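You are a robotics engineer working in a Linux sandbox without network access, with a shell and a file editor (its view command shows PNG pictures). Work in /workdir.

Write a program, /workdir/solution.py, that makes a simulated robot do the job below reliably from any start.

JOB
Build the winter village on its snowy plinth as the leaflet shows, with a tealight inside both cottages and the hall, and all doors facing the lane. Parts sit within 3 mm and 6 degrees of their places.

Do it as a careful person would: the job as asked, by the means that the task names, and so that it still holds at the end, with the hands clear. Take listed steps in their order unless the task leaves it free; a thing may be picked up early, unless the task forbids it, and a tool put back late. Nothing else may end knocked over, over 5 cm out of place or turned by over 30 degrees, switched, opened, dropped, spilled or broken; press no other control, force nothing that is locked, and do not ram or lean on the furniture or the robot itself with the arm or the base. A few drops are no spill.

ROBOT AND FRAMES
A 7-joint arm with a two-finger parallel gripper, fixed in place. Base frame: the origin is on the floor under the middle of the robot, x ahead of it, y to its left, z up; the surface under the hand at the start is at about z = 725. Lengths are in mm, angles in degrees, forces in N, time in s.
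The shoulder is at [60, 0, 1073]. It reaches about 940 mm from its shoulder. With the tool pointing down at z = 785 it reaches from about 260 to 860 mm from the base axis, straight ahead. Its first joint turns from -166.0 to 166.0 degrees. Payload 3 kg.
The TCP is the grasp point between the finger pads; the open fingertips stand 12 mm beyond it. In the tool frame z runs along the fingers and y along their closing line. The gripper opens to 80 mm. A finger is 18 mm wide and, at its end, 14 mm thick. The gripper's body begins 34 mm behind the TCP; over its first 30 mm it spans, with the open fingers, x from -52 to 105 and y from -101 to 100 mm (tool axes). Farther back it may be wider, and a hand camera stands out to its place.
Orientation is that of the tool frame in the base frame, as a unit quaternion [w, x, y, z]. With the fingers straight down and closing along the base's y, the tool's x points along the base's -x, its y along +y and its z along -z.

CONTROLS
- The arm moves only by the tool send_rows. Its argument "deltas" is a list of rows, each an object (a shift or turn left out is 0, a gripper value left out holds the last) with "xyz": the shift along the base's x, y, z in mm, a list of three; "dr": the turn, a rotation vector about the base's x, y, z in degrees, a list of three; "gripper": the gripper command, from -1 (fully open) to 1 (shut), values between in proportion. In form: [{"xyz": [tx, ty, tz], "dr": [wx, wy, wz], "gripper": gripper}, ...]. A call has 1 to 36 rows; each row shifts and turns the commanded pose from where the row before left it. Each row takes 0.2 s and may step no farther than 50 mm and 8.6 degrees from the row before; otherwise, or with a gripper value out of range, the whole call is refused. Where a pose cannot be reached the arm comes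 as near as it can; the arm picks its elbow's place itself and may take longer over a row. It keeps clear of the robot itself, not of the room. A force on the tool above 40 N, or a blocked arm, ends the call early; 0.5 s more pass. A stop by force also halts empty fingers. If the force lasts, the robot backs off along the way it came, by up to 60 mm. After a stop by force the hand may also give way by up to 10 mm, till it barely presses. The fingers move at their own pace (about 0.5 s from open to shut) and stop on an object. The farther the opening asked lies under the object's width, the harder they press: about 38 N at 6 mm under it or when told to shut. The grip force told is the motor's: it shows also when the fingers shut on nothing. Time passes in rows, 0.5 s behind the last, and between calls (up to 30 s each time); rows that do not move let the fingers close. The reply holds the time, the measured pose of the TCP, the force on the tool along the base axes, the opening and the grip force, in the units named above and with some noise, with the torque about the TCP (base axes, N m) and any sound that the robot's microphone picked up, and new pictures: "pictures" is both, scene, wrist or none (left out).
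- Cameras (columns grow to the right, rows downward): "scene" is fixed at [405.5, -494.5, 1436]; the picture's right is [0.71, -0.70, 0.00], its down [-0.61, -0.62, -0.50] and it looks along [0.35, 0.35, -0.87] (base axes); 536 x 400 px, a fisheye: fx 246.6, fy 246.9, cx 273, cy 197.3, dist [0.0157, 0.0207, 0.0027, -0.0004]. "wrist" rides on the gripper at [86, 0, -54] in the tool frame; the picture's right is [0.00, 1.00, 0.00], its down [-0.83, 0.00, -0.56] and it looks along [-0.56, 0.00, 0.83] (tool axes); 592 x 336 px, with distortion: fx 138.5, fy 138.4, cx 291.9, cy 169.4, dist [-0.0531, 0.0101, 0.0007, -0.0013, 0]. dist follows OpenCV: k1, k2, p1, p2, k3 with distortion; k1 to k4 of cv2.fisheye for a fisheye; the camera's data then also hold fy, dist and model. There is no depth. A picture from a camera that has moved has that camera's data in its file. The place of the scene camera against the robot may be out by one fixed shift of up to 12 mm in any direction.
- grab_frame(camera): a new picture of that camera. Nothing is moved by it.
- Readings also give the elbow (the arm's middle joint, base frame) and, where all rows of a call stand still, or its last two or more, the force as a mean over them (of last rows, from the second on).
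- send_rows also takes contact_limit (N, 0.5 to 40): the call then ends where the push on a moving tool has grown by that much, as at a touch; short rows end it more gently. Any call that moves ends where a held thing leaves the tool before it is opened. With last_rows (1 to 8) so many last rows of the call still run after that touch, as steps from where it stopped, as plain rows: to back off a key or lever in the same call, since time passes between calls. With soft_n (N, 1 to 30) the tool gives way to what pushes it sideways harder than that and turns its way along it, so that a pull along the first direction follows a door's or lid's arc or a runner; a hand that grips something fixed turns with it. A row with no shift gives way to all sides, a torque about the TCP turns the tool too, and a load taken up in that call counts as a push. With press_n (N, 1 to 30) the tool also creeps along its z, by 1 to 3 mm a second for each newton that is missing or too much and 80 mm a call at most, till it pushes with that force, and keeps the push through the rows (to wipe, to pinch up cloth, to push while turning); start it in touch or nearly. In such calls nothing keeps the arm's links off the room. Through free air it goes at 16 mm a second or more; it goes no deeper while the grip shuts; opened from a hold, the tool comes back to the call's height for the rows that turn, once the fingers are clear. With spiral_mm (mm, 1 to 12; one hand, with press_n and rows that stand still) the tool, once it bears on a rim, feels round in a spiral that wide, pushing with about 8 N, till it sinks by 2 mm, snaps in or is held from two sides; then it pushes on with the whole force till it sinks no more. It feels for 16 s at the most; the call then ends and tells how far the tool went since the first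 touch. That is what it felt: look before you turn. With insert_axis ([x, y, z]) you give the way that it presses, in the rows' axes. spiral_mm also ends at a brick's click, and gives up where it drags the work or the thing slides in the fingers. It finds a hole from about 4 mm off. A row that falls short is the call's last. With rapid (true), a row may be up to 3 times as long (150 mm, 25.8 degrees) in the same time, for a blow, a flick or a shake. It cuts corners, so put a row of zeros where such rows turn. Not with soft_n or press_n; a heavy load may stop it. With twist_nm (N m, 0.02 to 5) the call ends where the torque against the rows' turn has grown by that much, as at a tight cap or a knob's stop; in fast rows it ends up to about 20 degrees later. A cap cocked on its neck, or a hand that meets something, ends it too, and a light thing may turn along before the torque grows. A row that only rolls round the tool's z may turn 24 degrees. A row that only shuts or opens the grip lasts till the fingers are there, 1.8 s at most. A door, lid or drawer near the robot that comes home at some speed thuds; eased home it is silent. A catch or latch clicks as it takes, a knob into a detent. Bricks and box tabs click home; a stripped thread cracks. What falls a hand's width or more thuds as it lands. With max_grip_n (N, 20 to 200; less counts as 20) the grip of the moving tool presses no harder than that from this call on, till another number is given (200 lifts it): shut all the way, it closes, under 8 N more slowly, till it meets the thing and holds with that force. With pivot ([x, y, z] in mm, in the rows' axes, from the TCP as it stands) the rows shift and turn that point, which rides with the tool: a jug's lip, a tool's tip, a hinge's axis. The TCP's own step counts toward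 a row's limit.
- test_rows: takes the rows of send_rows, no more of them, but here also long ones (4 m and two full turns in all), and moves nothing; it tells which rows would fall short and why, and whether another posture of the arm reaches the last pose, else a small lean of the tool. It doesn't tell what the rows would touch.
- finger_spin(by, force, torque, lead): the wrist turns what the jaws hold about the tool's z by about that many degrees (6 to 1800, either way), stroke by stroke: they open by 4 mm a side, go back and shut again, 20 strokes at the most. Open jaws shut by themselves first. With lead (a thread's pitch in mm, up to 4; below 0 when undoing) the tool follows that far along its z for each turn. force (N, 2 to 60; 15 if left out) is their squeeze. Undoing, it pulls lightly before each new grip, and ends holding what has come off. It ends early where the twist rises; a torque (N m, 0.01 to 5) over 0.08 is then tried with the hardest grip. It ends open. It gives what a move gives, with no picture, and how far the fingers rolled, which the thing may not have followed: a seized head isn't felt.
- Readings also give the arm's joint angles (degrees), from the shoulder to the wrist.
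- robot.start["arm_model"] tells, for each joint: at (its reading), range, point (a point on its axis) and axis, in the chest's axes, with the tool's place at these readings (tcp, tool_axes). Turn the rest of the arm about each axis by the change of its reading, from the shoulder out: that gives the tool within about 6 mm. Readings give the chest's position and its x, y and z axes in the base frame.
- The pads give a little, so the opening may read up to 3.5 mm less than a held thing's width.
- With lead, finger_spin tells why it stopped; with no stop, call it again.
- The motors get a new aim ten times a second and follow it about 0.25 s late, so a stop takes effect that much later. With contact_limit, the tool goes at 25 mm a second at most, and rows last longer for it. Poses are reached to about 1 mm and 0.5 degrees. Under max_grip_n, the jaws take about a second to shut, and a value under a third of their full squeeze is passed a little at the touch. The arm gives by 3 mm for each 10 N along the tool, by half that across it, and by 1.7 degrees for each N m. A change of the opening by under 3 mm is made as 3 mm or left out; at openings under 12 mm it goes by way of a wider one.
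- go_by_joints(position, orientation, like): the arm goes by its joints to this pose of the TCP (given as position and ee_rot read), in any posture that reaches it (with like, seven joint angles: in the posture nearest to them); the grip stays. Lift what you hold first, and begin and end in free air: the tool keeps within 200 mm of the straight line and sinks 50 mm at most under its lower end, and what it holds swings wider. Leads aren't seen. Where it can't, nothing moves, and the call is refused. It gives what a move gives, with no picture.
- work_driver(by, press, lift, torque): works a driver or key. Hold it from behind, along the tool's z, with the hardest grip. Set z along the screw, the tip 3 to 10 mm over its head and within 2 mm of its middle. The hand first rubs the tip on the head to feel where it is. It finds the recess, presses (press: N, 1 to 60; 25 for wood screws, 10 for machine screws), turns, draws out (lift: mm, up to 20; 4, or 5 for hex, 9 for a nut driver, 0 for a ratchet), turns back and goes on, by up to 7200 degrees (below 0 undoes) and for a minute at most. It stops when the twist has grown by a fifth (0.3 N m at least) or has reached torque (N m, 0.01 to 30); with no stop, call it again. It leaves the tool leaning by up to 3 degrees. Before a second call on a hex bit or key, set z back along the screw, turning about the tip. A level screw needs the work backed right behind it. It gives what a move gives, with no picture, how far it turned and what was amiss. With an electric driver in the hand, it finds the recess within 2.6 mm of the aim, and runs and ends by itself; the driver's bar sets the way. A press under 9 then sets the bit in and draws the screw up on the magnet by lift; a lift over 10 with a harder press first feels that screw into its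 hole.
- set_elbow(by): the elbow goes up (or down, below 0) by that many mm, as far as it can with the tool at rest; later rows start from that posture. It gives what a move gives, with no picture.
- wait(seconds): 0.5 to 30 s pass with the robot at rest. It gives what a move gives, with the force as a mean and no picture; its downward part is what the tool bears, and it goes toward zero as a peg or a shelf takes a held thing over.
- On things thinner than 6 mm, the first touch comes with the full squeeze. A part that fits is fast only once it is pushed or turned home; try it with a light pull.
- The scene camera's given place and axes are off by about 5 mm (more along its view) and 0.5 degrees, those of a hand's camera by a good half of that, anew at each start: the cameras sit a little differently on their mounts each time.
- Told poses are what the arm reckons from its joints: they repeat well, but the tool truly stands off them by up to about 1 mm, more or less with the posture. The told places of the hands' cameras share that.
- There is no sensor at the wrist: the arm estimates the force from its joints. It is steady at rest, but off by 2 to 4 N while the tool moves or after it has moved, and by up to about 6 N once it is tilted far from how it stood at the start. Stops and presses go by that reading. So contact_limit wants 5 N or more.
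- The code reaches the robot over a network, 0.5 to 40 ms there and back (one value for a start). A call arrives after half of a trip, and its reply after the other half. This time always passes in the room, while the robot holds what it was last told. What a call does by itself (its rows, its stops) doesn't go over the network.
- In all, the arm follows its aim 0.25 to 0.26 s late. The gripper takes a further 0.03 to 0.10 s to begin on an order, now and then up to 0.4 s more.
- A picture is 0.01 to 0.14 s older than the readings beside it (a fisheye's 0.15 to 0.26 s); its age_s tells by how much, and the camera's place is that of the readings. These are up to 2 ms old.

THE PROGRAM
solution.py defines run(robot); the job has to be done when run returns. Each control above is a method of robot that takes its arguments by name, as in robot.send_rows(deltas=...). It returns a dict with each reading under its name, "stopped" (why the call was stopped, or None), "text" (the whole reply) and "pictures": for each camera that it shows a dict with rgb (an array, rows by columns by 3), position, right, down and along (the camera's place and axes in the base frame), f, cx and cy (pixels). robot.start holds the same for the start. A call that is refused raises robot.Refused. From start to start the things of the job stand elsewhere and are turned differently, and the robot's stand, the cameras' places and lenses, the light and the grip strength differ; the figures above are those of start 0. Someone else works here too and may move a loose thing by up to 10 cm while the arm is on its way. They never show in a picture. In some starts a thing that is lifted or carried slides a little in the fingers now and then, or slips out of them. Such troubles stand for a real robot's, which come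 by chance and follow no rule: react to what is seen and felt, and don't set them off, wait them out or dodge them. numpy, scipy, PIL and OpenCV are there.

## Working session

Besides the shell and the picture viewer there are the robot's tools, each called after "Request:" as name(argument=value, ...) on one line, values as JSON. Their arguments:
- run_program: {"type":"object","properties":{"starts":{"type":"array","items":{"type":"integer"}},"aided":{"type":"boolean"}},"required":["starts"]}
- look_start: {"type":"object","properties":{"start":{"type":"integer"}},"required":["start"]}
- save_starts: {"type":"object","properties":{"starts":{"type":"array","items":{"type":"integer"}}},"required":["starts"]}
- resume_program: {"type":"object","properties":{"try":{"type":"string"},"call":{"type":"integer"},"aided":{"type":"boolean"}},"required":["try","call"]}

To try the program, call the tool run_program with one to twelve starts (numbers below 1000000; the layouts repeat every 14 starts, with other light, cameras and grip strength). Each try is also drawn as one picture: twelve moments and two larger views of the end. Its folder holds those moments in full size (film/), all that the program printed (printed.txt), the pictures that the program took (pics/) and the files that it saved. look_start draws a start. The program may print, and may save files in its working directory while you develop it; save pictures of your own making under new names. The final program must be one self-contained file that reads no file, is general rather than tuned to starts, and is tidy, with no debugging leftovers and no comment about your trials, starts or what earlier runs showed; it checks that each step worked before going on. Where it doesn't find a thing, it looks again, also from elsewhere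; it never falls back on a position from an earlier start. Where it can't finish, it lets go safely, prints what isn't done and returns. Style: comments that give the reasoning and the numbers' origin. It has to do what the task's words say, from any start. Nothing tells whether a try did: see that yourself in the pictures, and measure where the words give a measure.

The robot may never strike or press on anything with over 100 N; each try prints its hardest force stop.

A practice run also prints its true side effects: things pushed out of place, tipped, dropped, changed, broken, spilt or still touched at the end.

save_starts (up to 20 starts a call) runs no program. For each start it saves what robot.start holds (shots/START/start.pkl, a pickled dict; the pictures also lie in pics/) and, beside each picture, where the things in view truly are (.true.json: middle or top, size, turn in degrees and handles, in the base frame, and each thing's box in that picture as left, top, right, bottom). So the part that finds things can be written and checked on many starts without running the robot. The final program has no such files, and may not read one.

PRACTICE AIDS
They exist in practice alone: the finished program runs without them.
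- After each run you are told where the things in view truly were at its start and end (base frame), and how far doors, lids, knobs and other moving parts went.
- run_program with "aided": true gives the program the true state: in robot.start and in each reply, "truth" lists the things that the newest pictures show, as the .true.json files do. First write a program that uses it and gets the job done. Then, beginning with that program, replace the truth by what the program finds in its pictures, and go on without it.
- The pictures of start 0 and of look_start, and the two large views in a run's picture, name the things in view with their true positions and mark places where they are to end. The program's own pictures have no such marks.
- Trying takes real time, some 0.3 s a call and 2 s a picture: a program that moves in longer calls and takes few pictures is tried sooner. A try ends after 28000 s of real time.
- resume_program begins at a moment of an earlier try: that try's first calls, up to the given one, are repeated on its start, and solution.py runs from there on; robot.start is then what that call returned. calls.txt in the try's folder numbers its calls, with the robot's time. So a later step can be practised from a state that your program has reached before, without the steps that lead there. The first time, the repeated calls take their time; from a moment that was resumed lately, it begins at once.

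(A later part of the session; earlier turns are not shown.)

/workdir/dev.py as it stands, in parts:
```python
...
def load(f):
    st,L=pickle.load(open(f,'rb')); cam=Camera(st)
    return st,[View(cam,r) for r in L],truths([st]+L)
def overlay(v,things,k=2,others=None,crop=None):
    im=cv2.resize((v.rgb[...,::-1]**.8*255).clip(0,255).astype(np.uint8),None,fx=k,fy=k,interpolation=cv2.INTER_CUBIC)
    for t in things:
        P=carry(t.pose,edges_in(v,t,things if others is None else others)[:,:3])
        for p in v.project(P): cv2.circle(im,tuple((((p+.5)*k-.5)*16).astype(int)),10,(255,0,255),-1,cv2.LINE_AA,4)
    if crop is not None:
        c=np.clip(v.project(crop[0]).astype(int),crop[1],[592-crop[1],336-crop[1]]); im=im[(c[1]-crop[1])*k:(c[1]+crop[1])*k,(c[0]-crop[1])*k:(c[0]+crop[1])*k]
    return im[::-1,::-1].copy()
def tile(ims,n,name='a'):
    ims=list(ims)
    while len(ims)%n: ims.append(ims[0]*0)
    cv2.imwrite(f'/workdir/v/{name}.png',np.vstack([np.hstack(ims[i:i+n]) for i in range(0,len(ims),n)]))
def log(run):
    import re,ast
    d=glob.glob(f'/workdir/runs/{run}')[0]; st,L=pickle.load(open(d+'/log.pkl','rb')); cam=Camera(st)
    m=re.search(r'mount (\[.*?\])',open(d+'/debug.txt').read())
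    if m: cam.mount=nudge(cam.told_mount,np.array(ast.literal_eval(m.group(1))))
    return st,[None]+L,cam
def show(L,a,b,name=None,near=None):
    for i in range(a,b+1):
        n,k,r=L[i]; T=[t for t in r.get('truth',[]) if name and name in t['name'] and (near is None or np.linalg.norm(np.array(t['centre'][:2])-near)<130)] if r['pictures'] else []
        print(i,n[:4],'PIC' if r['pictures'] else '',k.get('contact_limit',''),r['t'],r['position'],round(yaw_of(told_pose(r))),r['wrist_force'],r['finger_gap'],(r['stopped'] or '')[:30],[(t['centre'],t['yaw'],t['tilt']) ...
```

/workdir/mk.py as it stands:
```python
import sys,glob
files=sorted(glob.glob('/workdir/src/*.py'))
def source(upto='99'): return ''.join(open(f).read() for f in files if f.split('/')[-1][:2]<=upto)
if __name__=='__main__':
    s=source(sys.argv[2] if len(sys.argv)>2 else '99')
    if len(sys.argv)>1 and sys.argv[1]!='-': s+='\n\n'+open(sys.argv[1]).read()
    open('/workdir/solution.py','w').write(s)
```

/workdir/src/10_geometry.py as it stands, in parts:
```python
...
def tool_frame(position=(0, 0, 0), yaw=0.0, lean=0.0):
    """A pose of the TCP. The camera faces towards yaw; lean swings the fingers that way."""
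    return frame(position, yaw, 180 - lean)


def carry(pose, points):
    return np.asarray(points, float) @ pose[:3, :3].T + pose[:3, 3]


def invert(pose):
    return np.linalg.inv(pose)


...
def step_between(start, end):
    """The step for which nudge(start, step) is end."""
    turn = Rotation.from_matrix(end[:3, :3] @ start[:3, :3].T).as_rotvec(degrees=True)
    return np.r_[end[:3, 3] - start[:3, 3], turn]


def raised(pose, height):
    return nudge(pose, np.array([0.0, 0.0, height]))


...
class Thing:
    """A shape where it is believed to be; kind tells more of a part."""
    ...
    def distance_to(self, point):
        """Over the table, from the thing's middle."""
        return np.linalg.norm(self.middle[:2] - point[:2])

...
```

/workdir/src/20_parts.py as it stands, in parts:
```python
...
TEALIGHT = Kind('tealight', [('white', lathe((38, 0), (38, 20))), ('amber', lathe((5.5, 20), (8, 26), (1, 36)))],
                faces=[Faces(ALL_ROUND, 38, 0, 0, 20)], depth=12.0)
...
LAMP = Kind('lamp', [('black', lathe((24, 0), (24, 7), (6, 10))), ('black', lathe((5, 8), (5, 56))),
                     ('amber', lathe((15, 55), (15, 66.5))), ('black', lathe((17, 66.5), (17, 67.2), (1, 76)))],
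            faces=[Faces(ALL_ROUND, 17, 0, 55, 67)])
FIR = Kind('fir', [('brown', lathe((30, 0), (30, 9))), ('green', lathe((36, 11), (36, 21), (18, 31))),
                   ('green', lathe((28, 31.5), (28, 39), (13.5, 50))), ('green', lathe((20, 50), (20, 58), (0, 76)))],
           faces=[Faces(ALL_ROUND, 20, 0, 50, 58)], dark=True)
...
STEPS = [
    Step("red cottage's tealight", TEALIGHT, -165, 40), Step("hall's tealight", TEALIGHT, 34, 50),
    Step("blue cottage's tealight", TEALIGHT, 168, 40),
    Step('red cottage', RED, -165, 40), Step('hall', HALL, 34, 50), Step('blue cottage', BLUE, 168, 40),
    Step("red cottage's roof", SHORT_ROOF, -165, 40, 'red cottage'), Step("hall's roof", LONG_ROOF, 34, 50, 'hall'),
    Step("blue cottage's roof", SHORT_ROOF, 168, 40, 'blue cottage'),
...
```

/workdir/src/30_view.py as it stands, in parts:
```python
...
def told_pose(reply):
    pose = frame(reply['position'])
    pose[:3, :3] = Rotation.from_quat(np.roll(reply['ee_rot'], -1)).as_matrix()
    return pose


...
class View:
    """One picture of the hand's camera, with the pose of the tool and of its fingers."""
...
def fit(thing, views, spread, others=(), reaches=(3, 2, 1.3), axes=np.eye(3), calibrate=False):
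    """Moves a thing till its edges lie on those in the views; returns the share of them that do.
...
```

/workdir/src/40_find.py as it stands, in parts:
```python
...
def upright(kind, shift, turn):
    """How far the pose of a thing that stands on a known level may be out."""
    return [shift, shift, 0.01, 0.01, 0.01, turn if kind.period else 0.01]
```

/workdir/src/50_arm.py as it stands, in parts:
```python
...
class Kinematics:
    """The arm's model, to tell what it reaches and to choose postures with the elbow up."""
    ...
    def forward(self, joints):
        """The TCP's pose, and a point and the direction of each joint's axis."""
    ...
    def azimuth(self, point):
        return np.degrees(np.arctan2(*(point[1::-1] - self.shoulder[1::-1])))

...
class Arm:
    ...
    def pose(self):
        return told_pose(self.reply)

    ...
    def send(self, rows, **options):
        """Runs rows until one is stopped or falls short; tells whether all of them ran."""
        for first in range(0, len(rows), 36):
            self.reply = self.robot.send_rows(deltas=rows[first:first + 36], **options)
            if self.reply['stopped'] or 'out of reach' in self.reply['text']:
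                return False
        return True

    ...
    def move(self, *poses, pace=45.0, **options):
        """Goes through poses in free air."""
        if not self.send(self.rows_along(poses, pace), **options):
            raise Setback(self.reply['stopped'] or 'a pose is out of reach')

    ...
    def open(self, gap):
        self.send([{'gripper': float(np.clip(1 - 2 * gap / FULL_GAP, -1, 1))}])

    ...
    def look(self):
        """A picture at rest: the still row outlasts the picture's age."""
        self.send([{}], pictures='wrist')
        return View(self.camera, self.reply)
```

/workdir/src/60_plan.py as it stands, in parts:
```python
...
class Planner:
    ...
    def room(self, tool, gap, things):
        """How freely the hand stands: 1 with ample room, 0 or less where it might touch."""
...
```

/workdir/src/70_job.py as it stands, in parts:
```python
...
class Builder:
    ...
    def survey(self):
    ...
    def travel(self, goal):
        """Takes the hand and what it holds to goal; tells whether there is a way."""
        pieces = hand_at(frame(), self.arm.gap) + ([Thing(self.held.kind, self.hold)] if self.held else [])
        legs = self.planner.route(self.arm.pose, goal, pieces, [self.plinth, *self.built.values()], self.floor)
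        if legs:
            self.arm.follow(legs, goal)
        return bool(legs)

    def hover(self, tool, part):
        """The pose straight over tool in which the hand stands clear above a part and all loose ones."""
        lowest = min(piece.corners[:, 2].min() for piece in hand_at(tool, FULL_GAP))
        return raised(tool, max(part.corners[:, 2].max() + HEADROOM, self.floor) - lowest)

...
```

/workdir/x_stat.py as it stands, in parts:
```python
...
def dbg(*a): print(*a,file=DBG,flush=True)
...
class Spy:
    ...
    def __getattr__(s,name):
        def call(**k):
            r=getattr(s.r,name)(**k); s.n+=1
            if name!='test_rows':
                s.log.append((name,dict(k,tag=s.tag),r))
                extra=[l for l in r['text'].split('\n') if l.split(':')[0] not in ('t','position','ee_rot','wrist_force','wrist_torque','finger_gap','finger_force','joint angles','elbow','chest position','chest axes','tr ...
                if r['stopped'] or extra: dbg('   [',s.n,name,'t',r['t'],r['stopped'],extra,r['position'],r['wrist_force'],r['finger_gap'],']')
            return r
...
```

```bash
cd /workdir; python - <<'E'
exec(open('dev.py').read())
ims=[]
def crop(L,cam,i,w=70,k=3,dz=0):
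    v=View(cam,L[i][2]); return overlay(v,[],k,crop=(carry(v.tool,[0,0,dz]),w))
st,L,cam=log('018_start28'); ims+=[crop(L,cam,i,52,3,10) for i in (334,336,355,357)]
st,L,cam=log('018_start29'); ims+=[crop(L,cam,269,78,2)]
st,L,cam=log('018_start37'); ims+=[crop(L,cam,i,78,2) for i in (88,77,81)]
tile(ims,4)
for t in st['truth']:
    if 'plinth' in t['name']: print(t)
E
grep -h survey runs/018_*/debug.txt; grep -h "pick lamp" runs/018_*/debug.txt | awk '{print $(NF-2)}' | tr '\n' ' '
```

```text
{'name': 'snowy plinth', 'centre': [451.0, -14.0, 736.0], 'size': [440.0, 200.0, 22.0], 'yaw': -92.0, 'tilt': 0, 'foot_top_z': [725.0, 747.0]}
survey 18 level 724.66 mount [-1.55, -1.1, -0.75, -0.37, -0.41, -0.25] plinth err [-0.6  0.1] z -0.3 yaw -0.0 tilt 0
survey 18 level 724.94 mount [0.16, -2.09, 4.22, -0.19, -0.07, 0.16] plinth err [ 0.2 -0. ] z -0.1 yaw 0.1 tilt 0
survey 18 level 724.78 mount [-0.96, 1.05, -0.55, 0.08, 0.02, 0.13] plinth err [-1.1  0.4] z -0.2 yaw 0.2 tilt 0
survey 18 level 724.53 mount [0.91, -4.53, -2.16, 0.04, -0.14, -0.01] plinth err [-0.1 -0.3] z -0.5 yaw 0.3 tilt 0
survey 18 level 724.97 mount [-2.34, -0.11, 0.69, -0.07, 0.33, 0.04] plinth err [0.1 0.3] z -0.0 yaw 0.0 tilt 0
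survey 18 level 725.05 mount [3.31, 0.55, -2.66, 0.08, 0.1, -0.28] plinth err [-0.3 -0.3] z 0.1 yaw 0.0 tilt 0
survey 18 level 725.78 mount [-0.53, 2.17, -3.64, -0.08, -0.3, -0.05] plinth err [0.4 0.5] z 0.8 yaw 0.2 tilt 0
survey 18 level 724.99 mount [1.16, 3.44, -6.5, -0.19, -0.12, 0.01] plinth err [-0.3  0.3] z -0.0 yaw -0.5 tilt 0
survey 18 level 724.75 mount [-1.94, -0.59, 1.31, 0.1, -0.26, 0.25] plinth err [-0.4  0.2] z -0.3 yaw 0.1 tilt 0
survey 18 level 724.92 mount [-1.38, 2.47, 1.43, 0.62, 0.27, -0.29] plinth err [ 1.  -0.5] z -0.1 yaw -0.1 tilt 0
survey 18 level 724.96 mount [4.68, -0.52, 1.4, 0.02, -0.02, 0.0] plinth err [ 0.5 -0. ] z -0.0 yaw -0.2 tilt 0
survey 18 level 724.92 mount [-1.17, 1.55, -2.85, -0.01, -0.07, -0.28] plinth err [ 0.1 -0.2] z -0.1 yaw -0.5 tilt 0
14.4 15.4 15.1 15.1 15.2 15.2 15.0 14.6 15.4 15.4 15.0 14.2 14.2 13.9 15.4 15.2 
```

View /workdir/v/a.png

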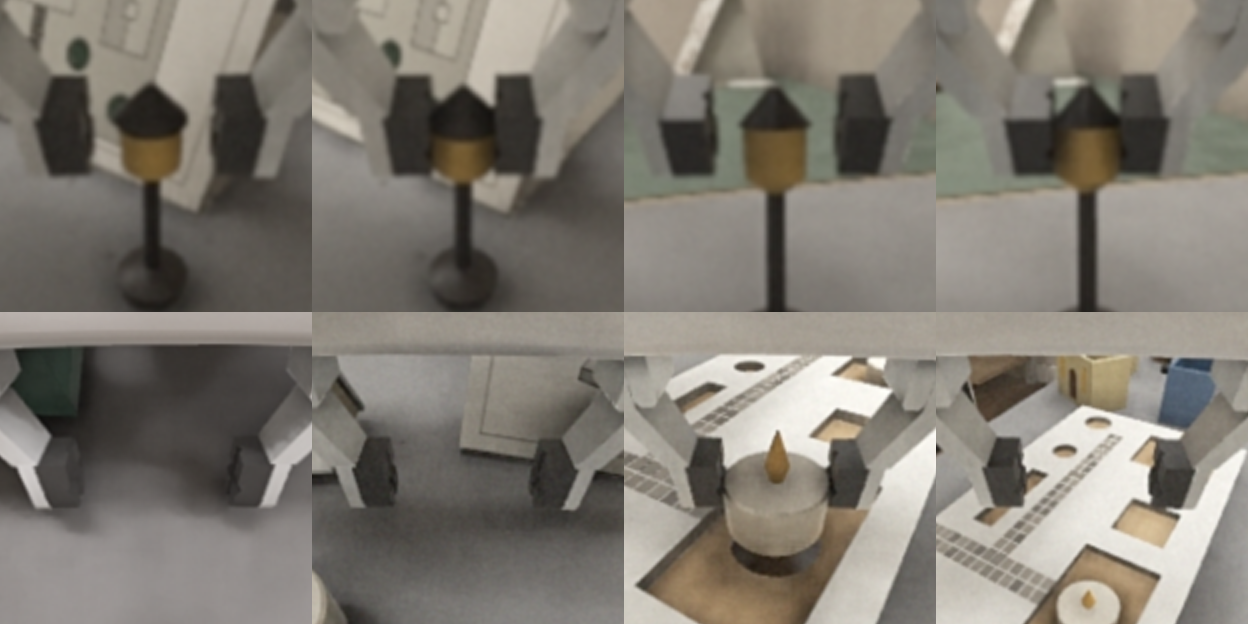

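```bash
cd /workdir; cat > t18.py <<'E'
exec(open('dev.py').read())
KINDS={s.kind.name:s.kind for s in STEPS}
def inhand(v,kind,hold):
    t=Thing(kind,v.tool@hold)
    sh=fit(t,[v],[3,.3,4,.5,4,.5],reaches=(7,5,3,2,1.3,1.3),axes=v.tool[:3,:3])
    return step_between(hold,invert(v.tool)@t.pose),sh
for s in (28,29,30,31,32,35,36,37):
    st,L,cam=log(f'018_start{s}'); out=''; ref=None; new=False
    for i in range(1,len(L)):
        n,k,r=L[i]
        if k['tag']=='ref': ref=i; new=True
        if k['tag']=='hold' and new:
            new=False; kind=KINDS[k['kind']]
            a,sa=inhand(View(cam,L[ref][2]),kind,k['hold']); b,sb=inhand(View(cam,r),kind,k['hold'])
            d=b-a
            out+=f" {kind.name[:3]}[{d[0]:.1f} {d[2]:.1f} {d[4]:.1f}]" if np.abs(d[[0,2,4]]).max()>1 else f' {kind.name[:3]}'
            if min(sa,sb)<.4: out+=f'({sa:.2f},{sb:.2f})'
    print(s,out)
E
python t18.py
```

```text
28  tea[-2.0 1.4 1.1] tea[-1.3 0.9 1.1] tea[-1.2 0.0 3.0](0.31,0.66) red hal blu sho[-3.2 -0.5 -2.9] lon sho[1.9 -0.9 0.7] tow bel[2.2 1.5 4.8] spi[-1.4 0.6 -1.4] lam lam[-0.9 0.3 -1.2] fir[5.4 2.3 2.7] fir[-0.2 0.7 2.0] fir[0.8 -0.0 2.5]
29  tea tea[-7.2 4.5 -1.9](0.36,0.70) tea[-1.5 1.6 3.3] red hal blu sho[1.3 -1.1 1.6] lon sho[0.0 1.1 1.8] tow bel fen[1.0 -0.9 -1.2] lam lam[1.3 -0.1 0.8] fir fir fir[1.5 -0.7 3.1]
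30  tea[-1.0 1.0 -0.5] red hal sho[-5.6 -2.4 -9.2] lon[1.3 -0.9 1.3] tow bel spi fen[-1.2 0.7 -1.4] lam lam[3.3 2.0 4.0] fir fir[1.5 1.1 3.1] fir[1.0 0.7 2.0]
31  hal blu lon[8.6 -5.8 3.1] sho tow bel lam[1.3 0.5 1.6] lam[1.1 1.5 0.9] fir(0.35,0.82) fir[-2.0 2.2 1.5] fir
32  tea tea[-0.8 0.7 2.1] red hal blu sho lon sho[1.3 -1.4 1.4] tow bel spi[-1.5 0.7 -0.0] fen lam[1.2 -0.9 0.0] lam[1.2 0.3 1.2] fir[1.1 -0.1 0.6] fir fir[1.8 -0.0 1.4]
35  tea tea tea[-1.6 1.1 1.1] red[-0.8 1.1 -1.0] hal blu sho[1.2 -1.5 1.2] lon[-1.3 0.3 -0.6] sho[-4.7 0.4 -4.9] tow bel[2.7 2.4 6.2] spi fen[2.0 -1.8 -1.7] lam lam[2.0 -2.5 -0.4] fir[2.7 1.8 2.1] fir[3.6 3.7 2.9] fir
36  tea[-2.5 1.7 1.4] tea[-1.6 2.0 -3.3] tea[-1.1 0.5 1.4] red hal blu sho[1.2 -1.1 1.6] lon sho[1.1 -1.3 1.2] tow bel[0.6 -0.1 1.3] spi[-1.2 -0.4 -1.9] lam[0.8 0.7 1.3] lam fir[0.3 0.7 1.7] fir fir[-0.6 0.3 1.3]
37  tea[-0.9 3.4 -0.3] tea[-0.5 0.1 1.4] tea[-1.9 1.0 0.5] red hal blu sho[1.0 -1.8 0.4] lon sho tow bel spi[1.6 -1.3 -1.1] fen lam[1.1 -0.0 0.7] lam[-1.5 3.7 2.1] fir fir fir[1.1 0.4 -1.7]
```

```bash
cd /workdir; cat > t19.py <<'E'
exec(open('dev.py').read())
ims=[]
def crop(L,cam,i,w=70,k=3,dz=0):
    v=View(cam,L[i][2]); return overlay(v,[],k,crop=(carry(v.tool,[0,0,dz]),w))
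def pairs(s,name):
    st,L,cam=log(f'018_start{s}'); out=[]; new=False
    for i in range(1,len(L)):
        n,k,r=L[i]
        if k['tag']=='ref': ref=i; new=True
        if k['tag']=='hold' and new:
            new=False
            if k['kind']==name: out.append((ref,i))
    return L,cam,out
if __name__=='__main__':
  for s,name,j in ((28,'fir',0),(35,'fir',1),(35,'belfry',0),(30,'short roof',0)):
    L,cam,P=pairs(s,name); ims+=[crop(L,cam,i,52 if name=='fir' else 78,3 if name=='fir' else 2,12) for i in P[j]]
    print(s,name,P[j],[(L[i][2]['t'],L[i][2]['finger_gap'],L[i][2]['finger_force']) for i in P[j]])
  tile(ims,4)
E
python t19.py; for s in 28 29 30 31 32 35 36 37; do python - <<E
import pickle
st,L=pickle.load(open('runs/018_start$s/log.pkl','rb'))
print($s,[r['finger_force'] for n,k,r in L if k['tag']=='ref'][:4],[(i+1,l) for i,(n,k,r) in enumerate(L) for l in r['text'].split('\n') if l.startswith('heard')])
E
done
```

```text
28 fir (376, 380) [(719.1, 19.8, 27.7), (730.5, 19.5, 28.0)]
35 fir (386, 389) [(711.9, 19.5, 36.2), (721.3, 19.2, 36.4)]
35 belfry (260, 263) [(495.3, 37.5, 35.9), (504.2, 37.5, 36.2)]
30 short roof (163, 166) [(298.9, 15.6, 23.1), (305.6, 15.6, 22.9)]
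28 [27.6, 27.7, 27.9, 28.2] [(178, 'heard: thud')]
29 [24.4, 24.1, 24.7, 23.6] []
30 [23.2, 23.1, 23.0, 22.6] []
31 [42.4, 43.1, 42.8, 43.2] [(222, 'heard: thud')]
32 [20.4, 20.9, 20.9, 20.9] []
35 [35.9, 35.7, 36.0, 36.4] []
36 [42.5, 42.7, 43.2, 43.1] []
37 [27.1, 27.0, 26.9, 26.9] []
```

View /workdir/v/a.png

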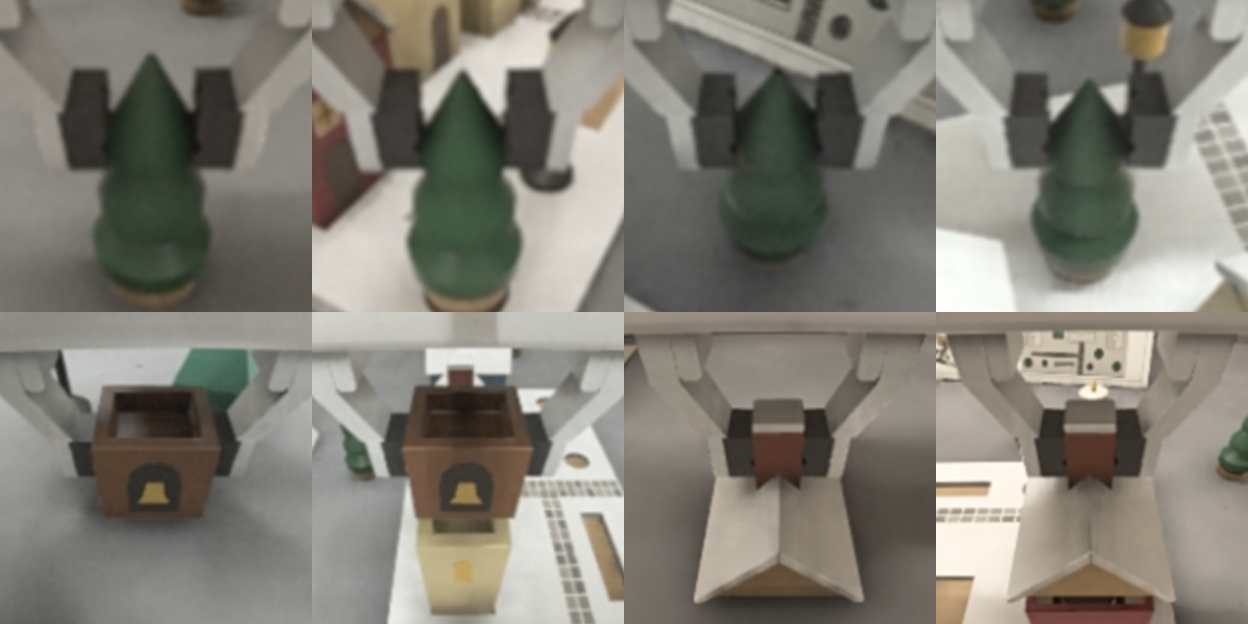

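```bash
cd /workdir; cat > t20.py <<'E'
exec(open('dev.py').read())
st,L,cam=log('018_start32'); cmd=None; E=[]
for i in range(50,len(L)):
    n,k,r=L[i]; p=np.array(r['position'])
    if n=='go_by_joints': cmd=np.array(k['position']); 
    elif cmd is not None and n=='send_rows':
        d=sum((np.array(x.get('xyz',[0,0,0])) for x in k['deltas']),np.zeros(3)); cmd=cmd+d
        if r['stopped']: cmd=None
    if cmd is not None and 96<i<132: print(i,n[:4],d.round(1) if n=='send_rows' else '',(p-cmd).round(1))
for s,i in ((29,280),(31,74),(31,367)):
    st,L,cam=log(f'018_start{s}')
    for j in range(i-2,i+1):
        n,k,r=L[j]; print(s,j,n,len(k.get('deltas',[])),r['position'],r['joint angles'],lean if 0 else '',[l[:260] for l in r['text'].split('\n') if 'reach' in l])
print(st['arm_model']['range'])
E
python t20.py
```

```text
97 send [  0.4  -0.  -60.1] [0.3 0.2 0.2]
98 send [0. 0. 0.] [-0.7  0.4  0.2]
99 send [  0.2  -0.3 -30.4] [ 0.4  0.7 -0.1]
100 send [0. 0. 0.] [0.4 0.6 0.1]
101 send [-0.7 -0.2  0. ] [-0.3  0.5 -0.1]
102 send [0.7 0.1 0.2] [0.3 0.5 0.7]
103 send [-0.5 -0.  -0.8] [-0.1  0.4  0.7]
109 go_b  [0.1 0.6 0. ]
110 send [-7.3 -7.6 -8. ] [0.1 0.3 0.1]
111 send [0. 0. 0.] [-0.   0.3  0.1]
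112 send [0. 0. 0.] [-0.   0.3  0.1]
113 send [  0.5   0.2 -31. ] [-0.1 -0.1  0.5]
114 send [  0.1   0.4 -37.4] [-0.5 -0.4  0. ]
115 send [0. 0. 0.] [-0.5 -0.4 -0.1]
116 send [0. 0. 0.] [-0.5 -0.4  0. ]
117 send [0. 0. 0.] [-0.5 -0.4  0. ]
118 send [ 207.9 -420.3  116.5] [ 0.2 -0.2  0.3]
119 go_b  [0.5 0.4 0.1]
120 send [ -0.5  -0.4 -60.3] [-0.1 -0.2  0.4]
121 send [0. 0. 0.] [-0.4 -0.1  0.2]
122 send [  0.9   1.  -31.1] [-0.5  0.4  0.2]
123 send [0. 0. 0.] [-0.6  0.4  0.4]
124 send [ 0.1 -1.3  0. ] [-0.3 -0.2  0. ]
125 send [-0.3  0.6  0.4] [ 0.4  0.4 -0.4]
126 send [-0.7 -0.7  0.4] [-0.1  0.3  0.2]
29 278 go_by_joints 0 [285.0, 490.8, 870.9] [65.4, 16.8, 0.0, 129.5, 0.2, 33.9, 60.1]  []
29 279 send_rows 13 [396.4, 734.1, 851.1] [65.3, 75.7, 0.3, 28.3, -0.2, 75.9, 59.7]  ['out of reach, approached as far as the arm can: row 9 (row 9: the arm is stretched; short by 3.0 mm and 0.0 degrees)']
29 280 send_rows 2 [396.2, 734.1, 853.2] [65.3, 76.5, 0.3, 26.5, -0.2, 76.9, 59.7]  ['out of reach, approached as far as the arm can: row 1 (row 1: the arm is stretched; short by 40.0 mm and 0.0 degrees)']
31 72 go_by_joints 0 [389.4, -427.6, 852.9] [-52.5, 19.1, 0.1, 129.5, -0.2, 31.5, -120.9]  []
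31 73 send_rows 13 [553.5, -638.6, 852.1] [-52.3, 75.8, 0.1, 28.0, -0.2, 76.2, -120.9]  ['out of reach, approached as far as the arm can: row 9 (row 9: the arm is stretched; short by 15.0 mm and 0.0 degrees)']
31 74 send_rows 3 [553.5, -638.8, 852.4] [-52.3, 75.7, 0.1, 28.0, -0.2, 76.2, -120.9]  ['out of reach, approached as far as the arm can: row 1 (row 1: the arm is stretched; short by 32.0 mm and 0.0 degrees)']
31 365 go_by_joints 0 [425.9, -396.6, 851.1] [-47.3, 19.3, 0.0, 129.5, -0.5, 31.2, 60.4]  []
31 366 send_rows 13 [607.4, -592.3, 840.2] [-47.0, 78.5, -1.3, 24.8, 1.7, 76.8, 59.7]  ['out of reach, approached as far as the arm can: row 9 (row 9: the arm is stretched; short by 12.0 mm and 0.0 degrees)']
31 367 send_rows 3 [607.4, -592.5, 841.5] [-47.0, 78.3, -1.3, 25.0, 1.7, 76.8, 59.7]  ['out of reach, approached as far as the arm can: row 1 (row 1: the arm is stretched; short by 32.0 mm and 0.0 degrees)']
[[-164.0, 164.0], [-99.0, 99.0], [-164.0, 164.0], [6.0, 174.0], [-164.0, 164.0], [-33.0, 179.0], [-209.0, 119.0]]
```

```bash
cd /workdir; cat > t21.py <<'E'
exec(open('dev.py').read())
rows=[]
for s in (28,29,32,35,36,37):
    st,L,cam=log(f'018_start{s}'); K=Kinematics(st)
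    for i in range(50,len(L)):
        n,k,r=L[i]
        if n=='go_by_joints':
            a,b=np.array(L[i-1][2]['joint angles']),np.array(r['joint angles'])
            if np.linalg.norm(np.array(L[i-1][2]['position'])-r['position'])>20: continue
            m=step_between(K.forward(b)[0],K.forward((a+b)/2)[0])
            rows.append([abs(a[2]),a[1],np.linalg.norm(m[:2]),m[2],np.linalg.norm(m[3:]),r['t']-L[i-1][2]['t'],abs(a[6]-b[6]),abs(a[4]),L[i-1][2]['finger_force']>5])
R=np.array(rows); print(len(R)); print('J3 J2 swayxy z rot time dJ7 J5')
for m in (0,1):
    print(np.percentile(R[R[:,8]==m],[5,50,75,90,100],axis=0)[:,:8].round(1))
print([(round(L[i][2]['t']-L[i-1][2]['t'],1),int(np.abs(np.array(L[i][2]['joint angles'])-L[i-1][2]['joint angles']).max())) for i in range(2,25) if L[i][0]=='go_by_joints'])
E
python t21.py
cat > x_grip.py <<'E'
exec_stat=None
def build(b):
    b.survey(); arm=b.arm
    for kind,hs in ((LAMP,[76,74,73,72,71,70,69,68,67,66,65,64,63,62,61,60,58,56]),(TEALIGHT,[30,29,28,27,26,25,23,21,19,17,15]),(FIR,[69,67,65,63,61,59,58,57,56,55])):
        part=min([p for p in b.loose if p.kind is kind],key=lambda p:abs(p.distance_to(arm.kinematics.shoulder)-520))
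        others=[t for t in b.things if t is not part]; w=kind.faces[0].width
        tool=max([tool_frame([*part.pose[:2,3],b.level+hs[-1]],arm.kinematics.azimuth(part.middle)+tw) for tw in range(-80,170,20)],key=lambda t:b.planner.room(t,w+12,others))
        b.travel(b.hover(tool,part)); arm.open(w+12); v=arm.look(); fit(part,[v],upright(kind,3,3),b.things)
        tool[:2,3]=part.pose[:2,3]; arm.move(raised(tool,hs[0]-hs[-1]),contact_limit=6); v2=arm.look(); fit(part,[v,v2],upright(kind,2,2),others); tool[:2,3]=part.pose[:2,3]
        for j,h in enumerate(hs):
            arm.move(raised(tool,h-hs[-1]),pace=10); z=arm.pose[2,3]-b.level; t=arm.reply['t']
            arm.send([{'gripper':1.0}],max_grip_n=60)
            dbg(kind.name,round(z,1),round(arm.pose[2,3]-b.level,1),arm.gap,arm.reply['finger_force'],arm.reply['wrist_force'],round(arm.reply['t']-t,1),(arm.reply['stopped'] or '')[:40])
            if j%3==0: arm.robot.tag='g'; arm.look(); arm.robot.tag=''
            arm.open(w+8)
        arm.move(b.hover(tool,part))
E
python - <<'E'
s=open('/workdir/x_stat.py').read()
s=s.replace("and 'mean' not in l]","and 'mean' not in l and 'stops so far' not in l and not l.startswith('stopped')]").replace("if r['stopped'] or extra: dbg('   [',s.n,name,'t',r['t'],r['stopped'],","if (r['stopped'] and 'as was asked' not in r['stopped']) or extra: dbg('   [',s.n,name,'t',r['t'],(r['stopped'] or '')[:70],")
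open('/workdir/x_stat.py','w').write(s)
open('/workdir/x_tmp.py','w').write(s+'\n'+open('/workdir/x_grip.py').read())
E
python mk.py x_tmp.py
```

```text
114
J3 J2 swayxy z rot time dJ7 J5
[[ 16.4  -0.3   0.3 -12.2   0.2   1.4   1.1   1.1]
 [ 25.2  15.9   1.3  -2.7   0.4   1.7   7.4  10.8]
 [ 33.5  20.4   2.9  -1.4   1.1   2.1  10.7  16. ]
 [ 38.9  22.9   5.3  -0.2   1.5   2.3  16.4  24.3]
 [ 53.3  32.3  18.4  13.6   5.1   2.7  27.   42. ]]
[[ 15.6 -16.    0.2  -5.1   0.    1.3   0.1   0.2]
 [ 21.    6.1   0.7  -0.8   0.2   1.6   5.1   7.1]
 [ 25.9  15.1   1.1   0.2   0.4   2.1   6.7   9.7]
 [ 32.2  16.2   1.8   1.3   0.6   2.4   9.3  13.5]
 [ 55.7  21.5   3.5  11.7   1.2   2.8  14.4  20.3]]
[(2.0, 39), (1.7, 30), (1.8, 29), (1.6, 30), (1.7, 29), (1.7, 29), (4.8, 170), (2.3, 28), (2.2, 28), (1.5, 25), (1.6, 30), (2.3, 26)]
```

Request:
run_program(starts=[32], aided=true)

```text
start 32: the program ran to its end; ended at 259 s after 197 calls; force stops 0; side effects: none; picture: runs/019_start32/film.png
truly, at the start (base frame, mm): snowy plinth middle [511.0, -100.0, 736.0], turned -90.0 degrees; battery tealight middle [688.0, -105.0, 743.0], turned 36.0 degrees; red cottage middle [528.0, -398.0, 756.0], turned -58.0 degrees; short snowy roof middle [739.0, -398.0, 754.0], turned 158.0 degrees; battery tealight middle [670.0, -31.0, 743.0], turned 10.0 degrees; cream church hall middle [353.0, 286.0, 756.0], turned -82.0 degrees; long snowy roof middle [757.0, 248.0, 755.0], turned 60.0 degrees; battery tealight middle [664.0, -261.0, 743.0], turned 118.0 degrees; blue cottage middle [675.0, 69.0, 756.0], turned -180.0 degrees; short snowy roof middle [368.0, -510.0, 754.0], turned 138.0 degrees; cream church tower middle [359.0, 1.0, 769.0],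 turned -119.0 degrees; brown belfry middle [530.0, 270.0, 744.0], turned 4.0 degrees; teal spire middle [485.0, 333.0, 756.0], turned 92.0 degrees; green wooden fir middle [431.0, -380.0, 762.0], turned 24.0 degrees; green wooden fir middle [639.0, -452.0, 762.0], turned 144.0 degrees; green wooden fir middle [557.0, -502.0, 762.0], turned -150.0 degrees
truly, at the end (base frame, mm): snowy plinth middle [511.0, -100.0, 736.0], turned -90.0 degrees; battery tealight middle [688.0, -105.0, 743.0], turned 36.0 degrees; red cottage middle [528.0, -398.0, 756.0], turned -58.0 degrees; short snowy roof middle [739.0, -398.0, 754.0], turned 158.0 degrees; battery tealight middle [670.0, -31.0, 743.0], turned 10.0 degrees; cream church hall middle [353.0, 286.0, 756.0], turned -82.0 degrees; long snowy roof middle [757.0, 248.0, 755.0], turned 60.0 degrees; battery tealight middle [664.0, -261.0, 743.0], turned 118.0 degrees; blue cottage middle [675.0, 69.0, 756.0], turned -180.0 degrees; short snowy roof middle [368.0, -510.0, 754.0], turned 138.0 degrees; cream church tower middle [359.0, 1.0, 769.0], turned -119.0 degrees; brown belfry middle [530.0, 270.0, 744.0], turned 4.0 degrees; teal spire middle [485.0, 333.0, 756.0], turned 92.0 degrees; green wooden fir middle [432.0, -381.0, 762.0], turned 21.0 degrees; green wooden fir middle [639.0, -452.0, 762.0], turned 144.0 degrees; green wooden fir middle [557.0, -502.0, 762.0], turned -150.0 degrees
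cpu 18 built 0 calls 197
```

```bash
cd /workdir; cut -c1-110 runs/019*/debug.txt | head -50
```

```text
survey 18 level 725.03 mount [-2.44, -0.08, 0.55, -0.06, 0.35, 0.04] plinth err [0.1 0.2] z 0.0 yaw 0.0 tilt 0
lamp 76.5 75.4 15.3 21.5 [-0.2, -0.5, 1.3] 0.9 
lamp 74.0 73.8 14.4 20.9 [-0.5, -0.4, 1.7] 1.0 
lamp 73.9 73.3 15.0 21.2 [0.7, 0.3, 1.3] 0.9 
lamp 72.1 72.1 15.4 21.0 [1.4, -0.2, 0.5] 0.9 
lamp 71.0 71.1 15.4 20.8 [0.6, -0.6, 0.8] 0.9 
lamp 70.1 70.2 15.4 21.0 [-0.2, 0.2, 0.3] 0.9 
lamp 68.7 69.0 15.3 21.5 [0.0, -0.4, 0.1] 0.9 
lamp 67.9 67.9 14.8 21.3 [-0.6, -0.4, -0.5] 1.0 
lamp 67.1 67.3 15.5 21.2 [-0.8, 0.1, 0.2] 1.0 
lamp 66.2 66.4 15.3 20.8 [-0.7, 0.0, 0.2] 1.0 
lamp 64.8 64.9 15.3 21.3 [0.3, 0.6, 0.0] 0.9 
lamp 64.0 64.1 15.1 21.2 [-0.4, -0.3, -0.3] 0.9 
lamp 62.5 62.6 15.1 21.0 [0.0, -0.5, -0.1] 0.9 
lamp 61.9 62.0 14.3 20.9 [-0.1, -0.3, 0.3] 0.9 
lamp 61.6 61.8 14.3 21.1 [-0.5, -0.2, 3.3] 0.9 
lamp 61.6 61.6 14.3 21.1 [-0.3, -0.1, 5.2] 0.9 
lamp 61.1 61.3 14.6 21.1 [0.1, -0.7, 13.3] 1.0 
lamp 61.0 56.8 14.3 21.1 [0.3, 2.3, 13.8] 0.9 
tealight 30.5 30.2 36.5 21.0 [0.6, -0.4, 1.1] 1.0 
tealight 28.9 28.8 36.5 21.3 [0.9, -0.2, 0.3] 1.4 
tealight 27.9 28.0 36.5 21.2 [0.6, -0.4, 1.0] 1.4 
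tealight 27.0 27.1 36.5 21.1 [1.7, 0.2, 0.0] 1.4 
tealight 25.4 25.7 36.8 20.7 [0.2, 0.6, 0.1] 1.5 
tealight 24.6 24.6 37.0 21.1 [0.1, 0.3, 0.4] 1.5 
tealight 23.3 23.3 37.0 21.4 [0.4, 0.7, 0.6] 1.0 
tealight 21.4 21.3 37.0 21.0 [-0.2, 0.0, -0.9] 0.9 
tealight 18.6 18.6 37.1 20.7 [-0.3, 0.1, -0.1] 0.9 
tealight 17.6 17.6 37.2 21.4 [0.5, -0.6, -0.1] 0.9 
tealight 15.3 14.5 37.2 20.7 [0.6, -0.2, -0.7] 1.5 
fir 68.8 68.9 19.5 21.3 [0.8, 0.0, -0.2] 0.9 
fir 67.4 67.5 19.5 20.7 [-0.2, 0.0, 0.5] 1.0 
fir 65.1 64.9 19.7 21.5 [-0.6, 0.8, 0.3] 1.0 
fir 62.6 62.7 19.7 20.7 [-0.3, 0.5, 1.8] 1.0 
fir 61.5 61.3 19.7 20.7 [-0.1, 1.5, 0.9] 0.9 
fir 59.0 59.2 20.0 21.3 [0.0, 1.1, 1.6] 0.9 
fir 57.7 58.5 20.0 20.8 [-0.3, 0.6, 1.1] 0.9 
fir 57.2 57.9 20.2 21.2 [-0.1, 0.6, 1.3] 1.0 
fir 56.0 57.8 20.0 21.0 [0.5, 0.3, 4.3] 1.0 
fir 53.0 57.7 20.2 20.9 [-1.0, 0.7, 7.9] 0.9 
```

```bash
cd /workdir; python - <<'E'
exec(open('dev.py').read())
st,L,cam=log('019_start32')
G=[i for i in range(1,len(L)) if L[i][1]['tag']=='g']
show(L,G[5]-6,G[5]+8)
tile([overlay(View(cam,L[i][2]),[],1) for i in (G[0],G[5])],2)
E
```

```text
97 send   149.0 [378.3, 391.8, 787.0] -29 [-0.1, -0.2, 0.1] 25.3  []
98 send   149.8 [379.3, 391.9, 786.6] -29 [-0.6, -0.6, 2.8] 25.3  []
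99 send   150.7 [378.5, 391.7, 786.8] -29 [-0.5, -0.2, 3.3] 14.3  []
100 send   151.6 [378.5, 391.9, 786.7] -29 [-0.5, 0.2, 2.9] 25.3  []
101 send   152.4 [379.4, 392.0, 786.6] -29 [-0.1, 0.0, 5.0] 25.3  []
102 send   153.3 [378.8, 391.1, 786.6] -29 [-0.3, -0.1, 5.2] 14.3  []
103 send PIC  154.0 [378.8, 391.1, 786.6] -29 [-0.3, -0.1, 5.2] 14.4  []
104 send   155.4 [378.9, 390.7, 786.7] -29 [-0.2, 0.3, 0.0] 25.3  []
105 send   156.1 [380.2, 393.9, 786.1] -29 [0.8, -0.3, 11.8] 25.6  []
106 send   157.1 [379.4, 393.7, 786.3] -29 [0.1, -0.7, 13.3] 14.6  []
107 send   158.4 [379.2, 393.6, 786.5] -29 [-0.1, -0.2, -0.1] 25.3  []
108 send   159.2 [379.7, 393.6, 786.0] -29 [0.2, 0.7, 22.2] 25.6  []
109 send   160.1 [378.9, 392.5, 781.8] -29 [0.3, 2.3, 13.8] 14.3  []
110 send   161.6 [378.6, 392.5, 781.8] -29 [-1.0, 0.1, 0.0] 25.3  []
111 send   162.5 [377.3, 388.7, 838.5] -29 [-1.5, -0.1, -1.8] 25.3  []
```

View /workdir/v/a.png

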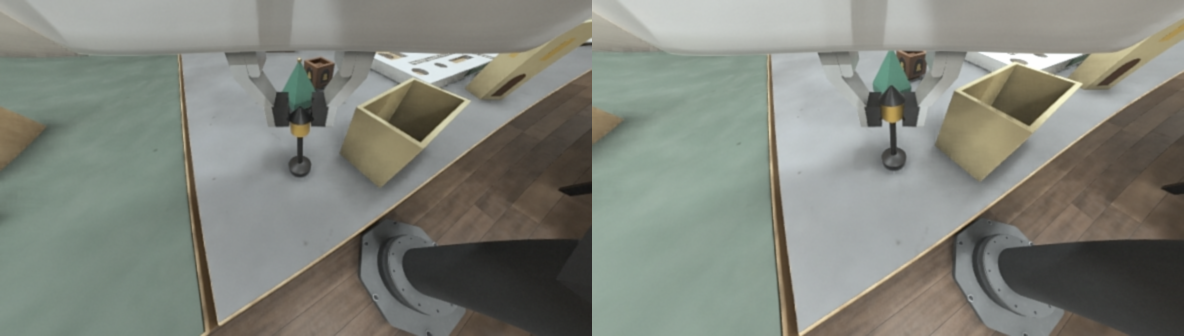

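```bash
cd /workdir; python - <<'E'
exec(open('dev.py').read())
st,L,cam=log('019_start32')
for i in (96,97,101,102,105,106,107,108,109,110):
    r=L[i][2]; R=told_pose(r)[:3,:3]; F=R.T@r['wrist_force']; M=R.T@r['wrist_torque']
    print(i,r['position'],r['finger_gap'],'F',F.round(1),'M',M.round(2),'x,y',np.array([-M[1]/F[2],M[0]/F[2]]).round(3)*1000,r['joint angles'],L[i][1]['deltas'][0])
st,L,cam=log('018_start37')
for i in (78,79):
    r=L[i][2]; print(r['text'][-330:])
E
```

```text
96 [378.3, 391.8, 787.0] 14.3 F [-0.1 -0.3 -0.3] M [-0.04 -0.11  0.14] x,y [-353.  119.] [50.5, 24.7, 0.3, 135.0, -0.7, 20.5, 80.5] {'gripper': 1.0}
97 [378.3, 391.8, 787.0] 25.3 F [-0.  -0.2 -0.1] M [-0.04 -0.11  0.14] x,y [-1063.   359.] [50.5, 24.7, 0.3, 135.0, -0.7, 20.5, 80.5] {'gripper': 0.375}
101 [379.4, 392.0, 786.6] 25.3 F [ 0.1 -0.  -5. ] M [-0.02 -0.14  0.15] x,y [-28.   4.] [50.0, 24.8, 0.7, 135.0, -0.4, 20.0, 80.0] {'xyz': [np.float64(0.009018995733470092), np.float64(-0.2760278827871616), np.float64(-1.6728321410705576)], 'dr': [np.float64(-0.024647568679972243), np.float64(0.361602274074057), np.float64(0.3634613000118718)]}
102 [378.8, 391.1, 786.6] 14.3 F [ 0.2 -0.2 -5.2] M [ 0.04 -0.08  0.2 ] x,y [-15.  -7.] [50.0, 24.7, 0.7, 135.3, -0.4, 19.7, 79.9] {'gripper': 1.0}
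105 [380.2, 393.9, 786.1] 25.6 F [ -0.9   0.2 -11.8] M [-0.1   0.01  0.14] x,y [1. 8.] [50.5, 25.0, 0.3, 134.9, -0.7, 19.6, 80.4] {'xyz': [np.float64(-0.39098100426650717), np.float64(0.923972117212827), np.float64(-3.6728321410705576)], 'dr': [np.float64(-0.16848420298231645), np.float64(-0.19313277383186073), np.float64(-0.10909084860343977)]}
106 [379.4, 393.7, 786.3] 14.6 F [ -0.4  -0.5 -13.3] M [0.1  0.05 0.2 ] x,y [ 4. -7.] [50.4, 24.9, 0.5, 134.9, -0.5, 19.9, 80.2] {'gripper': 1.0}
107 [379.2, 393.6, 786.5] 25.3 F [-0.  -0.2  0.1] M [0.09 0.08 0.15] x,y [-859.  945.] [50.3, 24.9, 0.5, 134.9, -0.5, 19.9, 80.2] {'gripper': 0.375}
108 [379.7, 393.6, 786.0] 25.6 F [  0.1   1.  -22.2] M [-0.19  0.14  0.14] x,y [6. 8.] [50.7, 25.0, 0.1, 135.2, -0.7, 19.0, 80.8] {'xyz': [np.float64(-0.6909810042665185), np.float64(-1.976027882787207), np.float64(-5.472832141070512)], 'dr': [np.float64(-0.3040822169188274), np.float64(0.19725100050245825), np.float64(-0.10909066670008521)]}
109 [378.9, 392.5, 781.8] 14.3 F [  0.8   2.2 -13.8] M [-0.04 -0.08  0.01] x,y [-6.  3.] [50.8, 25.5, 0.1, 134.9, -0.8, 19.3, 80.8] {'gripper': 1.0}
110 [378.6, 392.5, 781.8] 25.3 F [ 0.9 -0.4 -0. ] M [ 0.08 -0.04  0.09] x,y [-10313. -18425.] [50.8, 25.5, 0.1, 135.0, -0.7, 19.3, 80.8] {'gripper': 0.375}
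-2.4, 1.1, 2.1]
wrist_torque: [-0.3, -0.12, 0.1]
finger_gap: 36.7
finger_force: 26.9
joint angles: [-6.7, 23.7, 0.1, 145.7, 0.4, 10.4, -124.5]
elbow: [261.0, -23.1, 1329.1]
joints allow a turn about the tool's z of: [290.0, -130.0]
chest position: [0.0, 0.0, 1073.0]
chest axes: [[1.0, 0.0, 0.0], [0.0, 1.0, 0.0], [0.0, 0.0, 1.0]]
about the tool's z of: [290.0, -130.0]
chest position: [-0.2, 0.0, 1073.0]
chest axes: [[1.0, 0.0, 0.0002], [0.0, 1.0, 0.0], [-0.0002, 0.0, 1.0]]
stops so far: 1, the hardest at 40 N
stopped in row 1: the force on the tool passed its limit at 40 N (the readings are from after the stop); the commanded pose is now the measured one
```

```bash
cd /workdir; cat > solution.py <<'E'
import numpy as np
def run(robot):
    r=robot.start
    def go(p,**k):
        nonlocal r
        d=np.array(p)-r['position']; n=int(np.abs(d).max()/8)+1
        r=robot.send_rows(deltas=[{'xyz':list(d/n)}]*n,**k)
    home=np.array([378.5,391.8,800.]); ax=np.array([.875,-.485,0]); ay=np.array([.485,.875,0])
    for gap,dx,dy in ((20,0,0),(25,0,0),(30,0,0),(40,0,0),(60,0,0),(25,4,0),(25,-4,0),(40,0,7),(40,0,-7)):
        go(home+[0,0,10]); r=robot.send_rows(deltas=[{'gripper':1-gap/40}]); p=home+dx*ax+dy*ay; go(p)
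        go(p-[0,0,40],contact_limit=5)
        print(gap,dx,dy,'tip behind TCP',round(801-r['position'][2],1),r['wrist_force'],r['finger_gap'],bool(r['stopped']))
        go(p)
E
```

```text
(no output)
```

Request:
resume_program(try="runs/019_start32", call=97)

```text
start 32: the program ran to its end; ended at 195 s after 45 calls; force stops 0; side effects: village lamp1 is still touched; picture: runs/020_start32/film.png
truly, at the start (base frame, mm): snowy plinth middle [511.0, -100.0, 736.0], turned -90.0 degrees; battery tealight middle [688.0, -105.0, 743.0], turned 36.0 degrees; red cottage middle [528.0, -398.0, 756.0], turned -58.0 degrees; short snowy roof middle [739.0, -398.0, 754.0], turned 158.0 degrees; battery tealight middle [670.0, -31.0, 743.0], turned 10.0 degrees; cream church hall middle [353.0, 286.0, 756.0], turned -82.0 degrees; long snowy roof middle [757.0, 248.0, 755.0], turned 60.0 degrees; battery tealight middle [664.0, -261.0, 743.0], turned 118.0 degrees; blue cottage middle [675.0, 69.0, 756.0], turned -180.0 degrees; short snowy roof middle [368.0, -510.0, 754.0], turned 138.0 degrees; cream church tower middle [359.0, 1.0, 769.0], turned -119.0 degrees; brown belfry middle [530.0, 270.0, 744.0], turned 4.0 degrees; teal spire middle [485.0, 333.0, 756.0], turned 92.0 degrees; green wooden fir middle [431.0, -380.0, 762.0], turned 24.0 degrees; green wooden fir middle [639.0, -452.0, 762.0], turned 144.0 degrees; green wooden fir middle [557.0, -502.0, 762.0], turned -150.0 degrees
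truly, at the end (base frame, mm): snowy plinth middle [511.0, -100.0, 736.0], turned -90.0 degrees; battery tealight middle [688.0, -105.0, 743.0], turned 36.0 degrees; short snowy roof middle [739.0, -398.0, 754.0], turned 158.0 degrees; battery tealight middle [670.0, -31.0, 743.0], turned 10.0 degrees; cream church hall middle [353.0, 286.0, 756.0], turned -82.0 degrees; long snowy roof middle [757.0, 248.0, 755.0], turned 60.0 degrees; battery tealight middle [664.0, -261.0, 743.0], turned 118.0 degrees; blue cottage middle [675.0, 69.0, 756.0], turned -180.0 degrees; short snowy roof middle [368.0, -510.0, 754.0], turned 138.0 degrees; cream church tower middle [359.0, 1.0, 769.0], turned -119.0 degrees; brown belfry middle [530.0, 270.0, 744.0], turned 4.0 degrees; teal spire middle [485.0, 333.0, 756.0], turned 92.0 degrees; green wooden fir middle [431.0, -380.0, 762.0], turned 24.0 degrees; black lamp post middle [378.0, -628.0, 763.0], turned -128.0 degrees; black lamp post middle [380.0, 396.0, 776.0], turned -125.0 degrees; little green spruce middle [381.0, 670.0, 753.0], turned -90.0 degrees
20 0 0 tip behind TCP 14.3 [0.0, -0.1, 1.7] 20.3 True
25 0 0 tip behind TCP 14.3 [-0.4, -0.2, 2.3] 25.3 True
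30 0 0 tip behind TCP 14.4 [-0.6, 1.4, 1.4] 30.2 True
40 0 0 tip behind TCP 14.1 [-1.3, 0.7, 0.7] 40.3 True
60 0 0 tip behind TCP 14.3 [-0.5, 0.2, 0.9] 60.3 True
25 4 0 tip behind TCP 14.1 [0.1, 0.7, 1.2] 25.3 True
25 -4 0 tip behind TCP 14.3 [0.7, 0.1, 2.3] 25.3 True
40 0 7 tip behind TCP 14.3 [0.3, 0.7, 1.5] 40.3 True
40 0 -7 tip behind TCP 14.2 [0.5, 0.1, 1.6] 40.3 True
```

```bash
cd /workdir; ls runs/020_start32/film | tail -4; python - <<'E'
import cv2
im=cv2.imread('/workdir/runs/020_start32/film.png'); cv2.imwrite('/workdir/v/a.png',im[600:,640:])
E
```

```text
08_136s.png
09_159s.png
10_178s.png
11_195s.png
```

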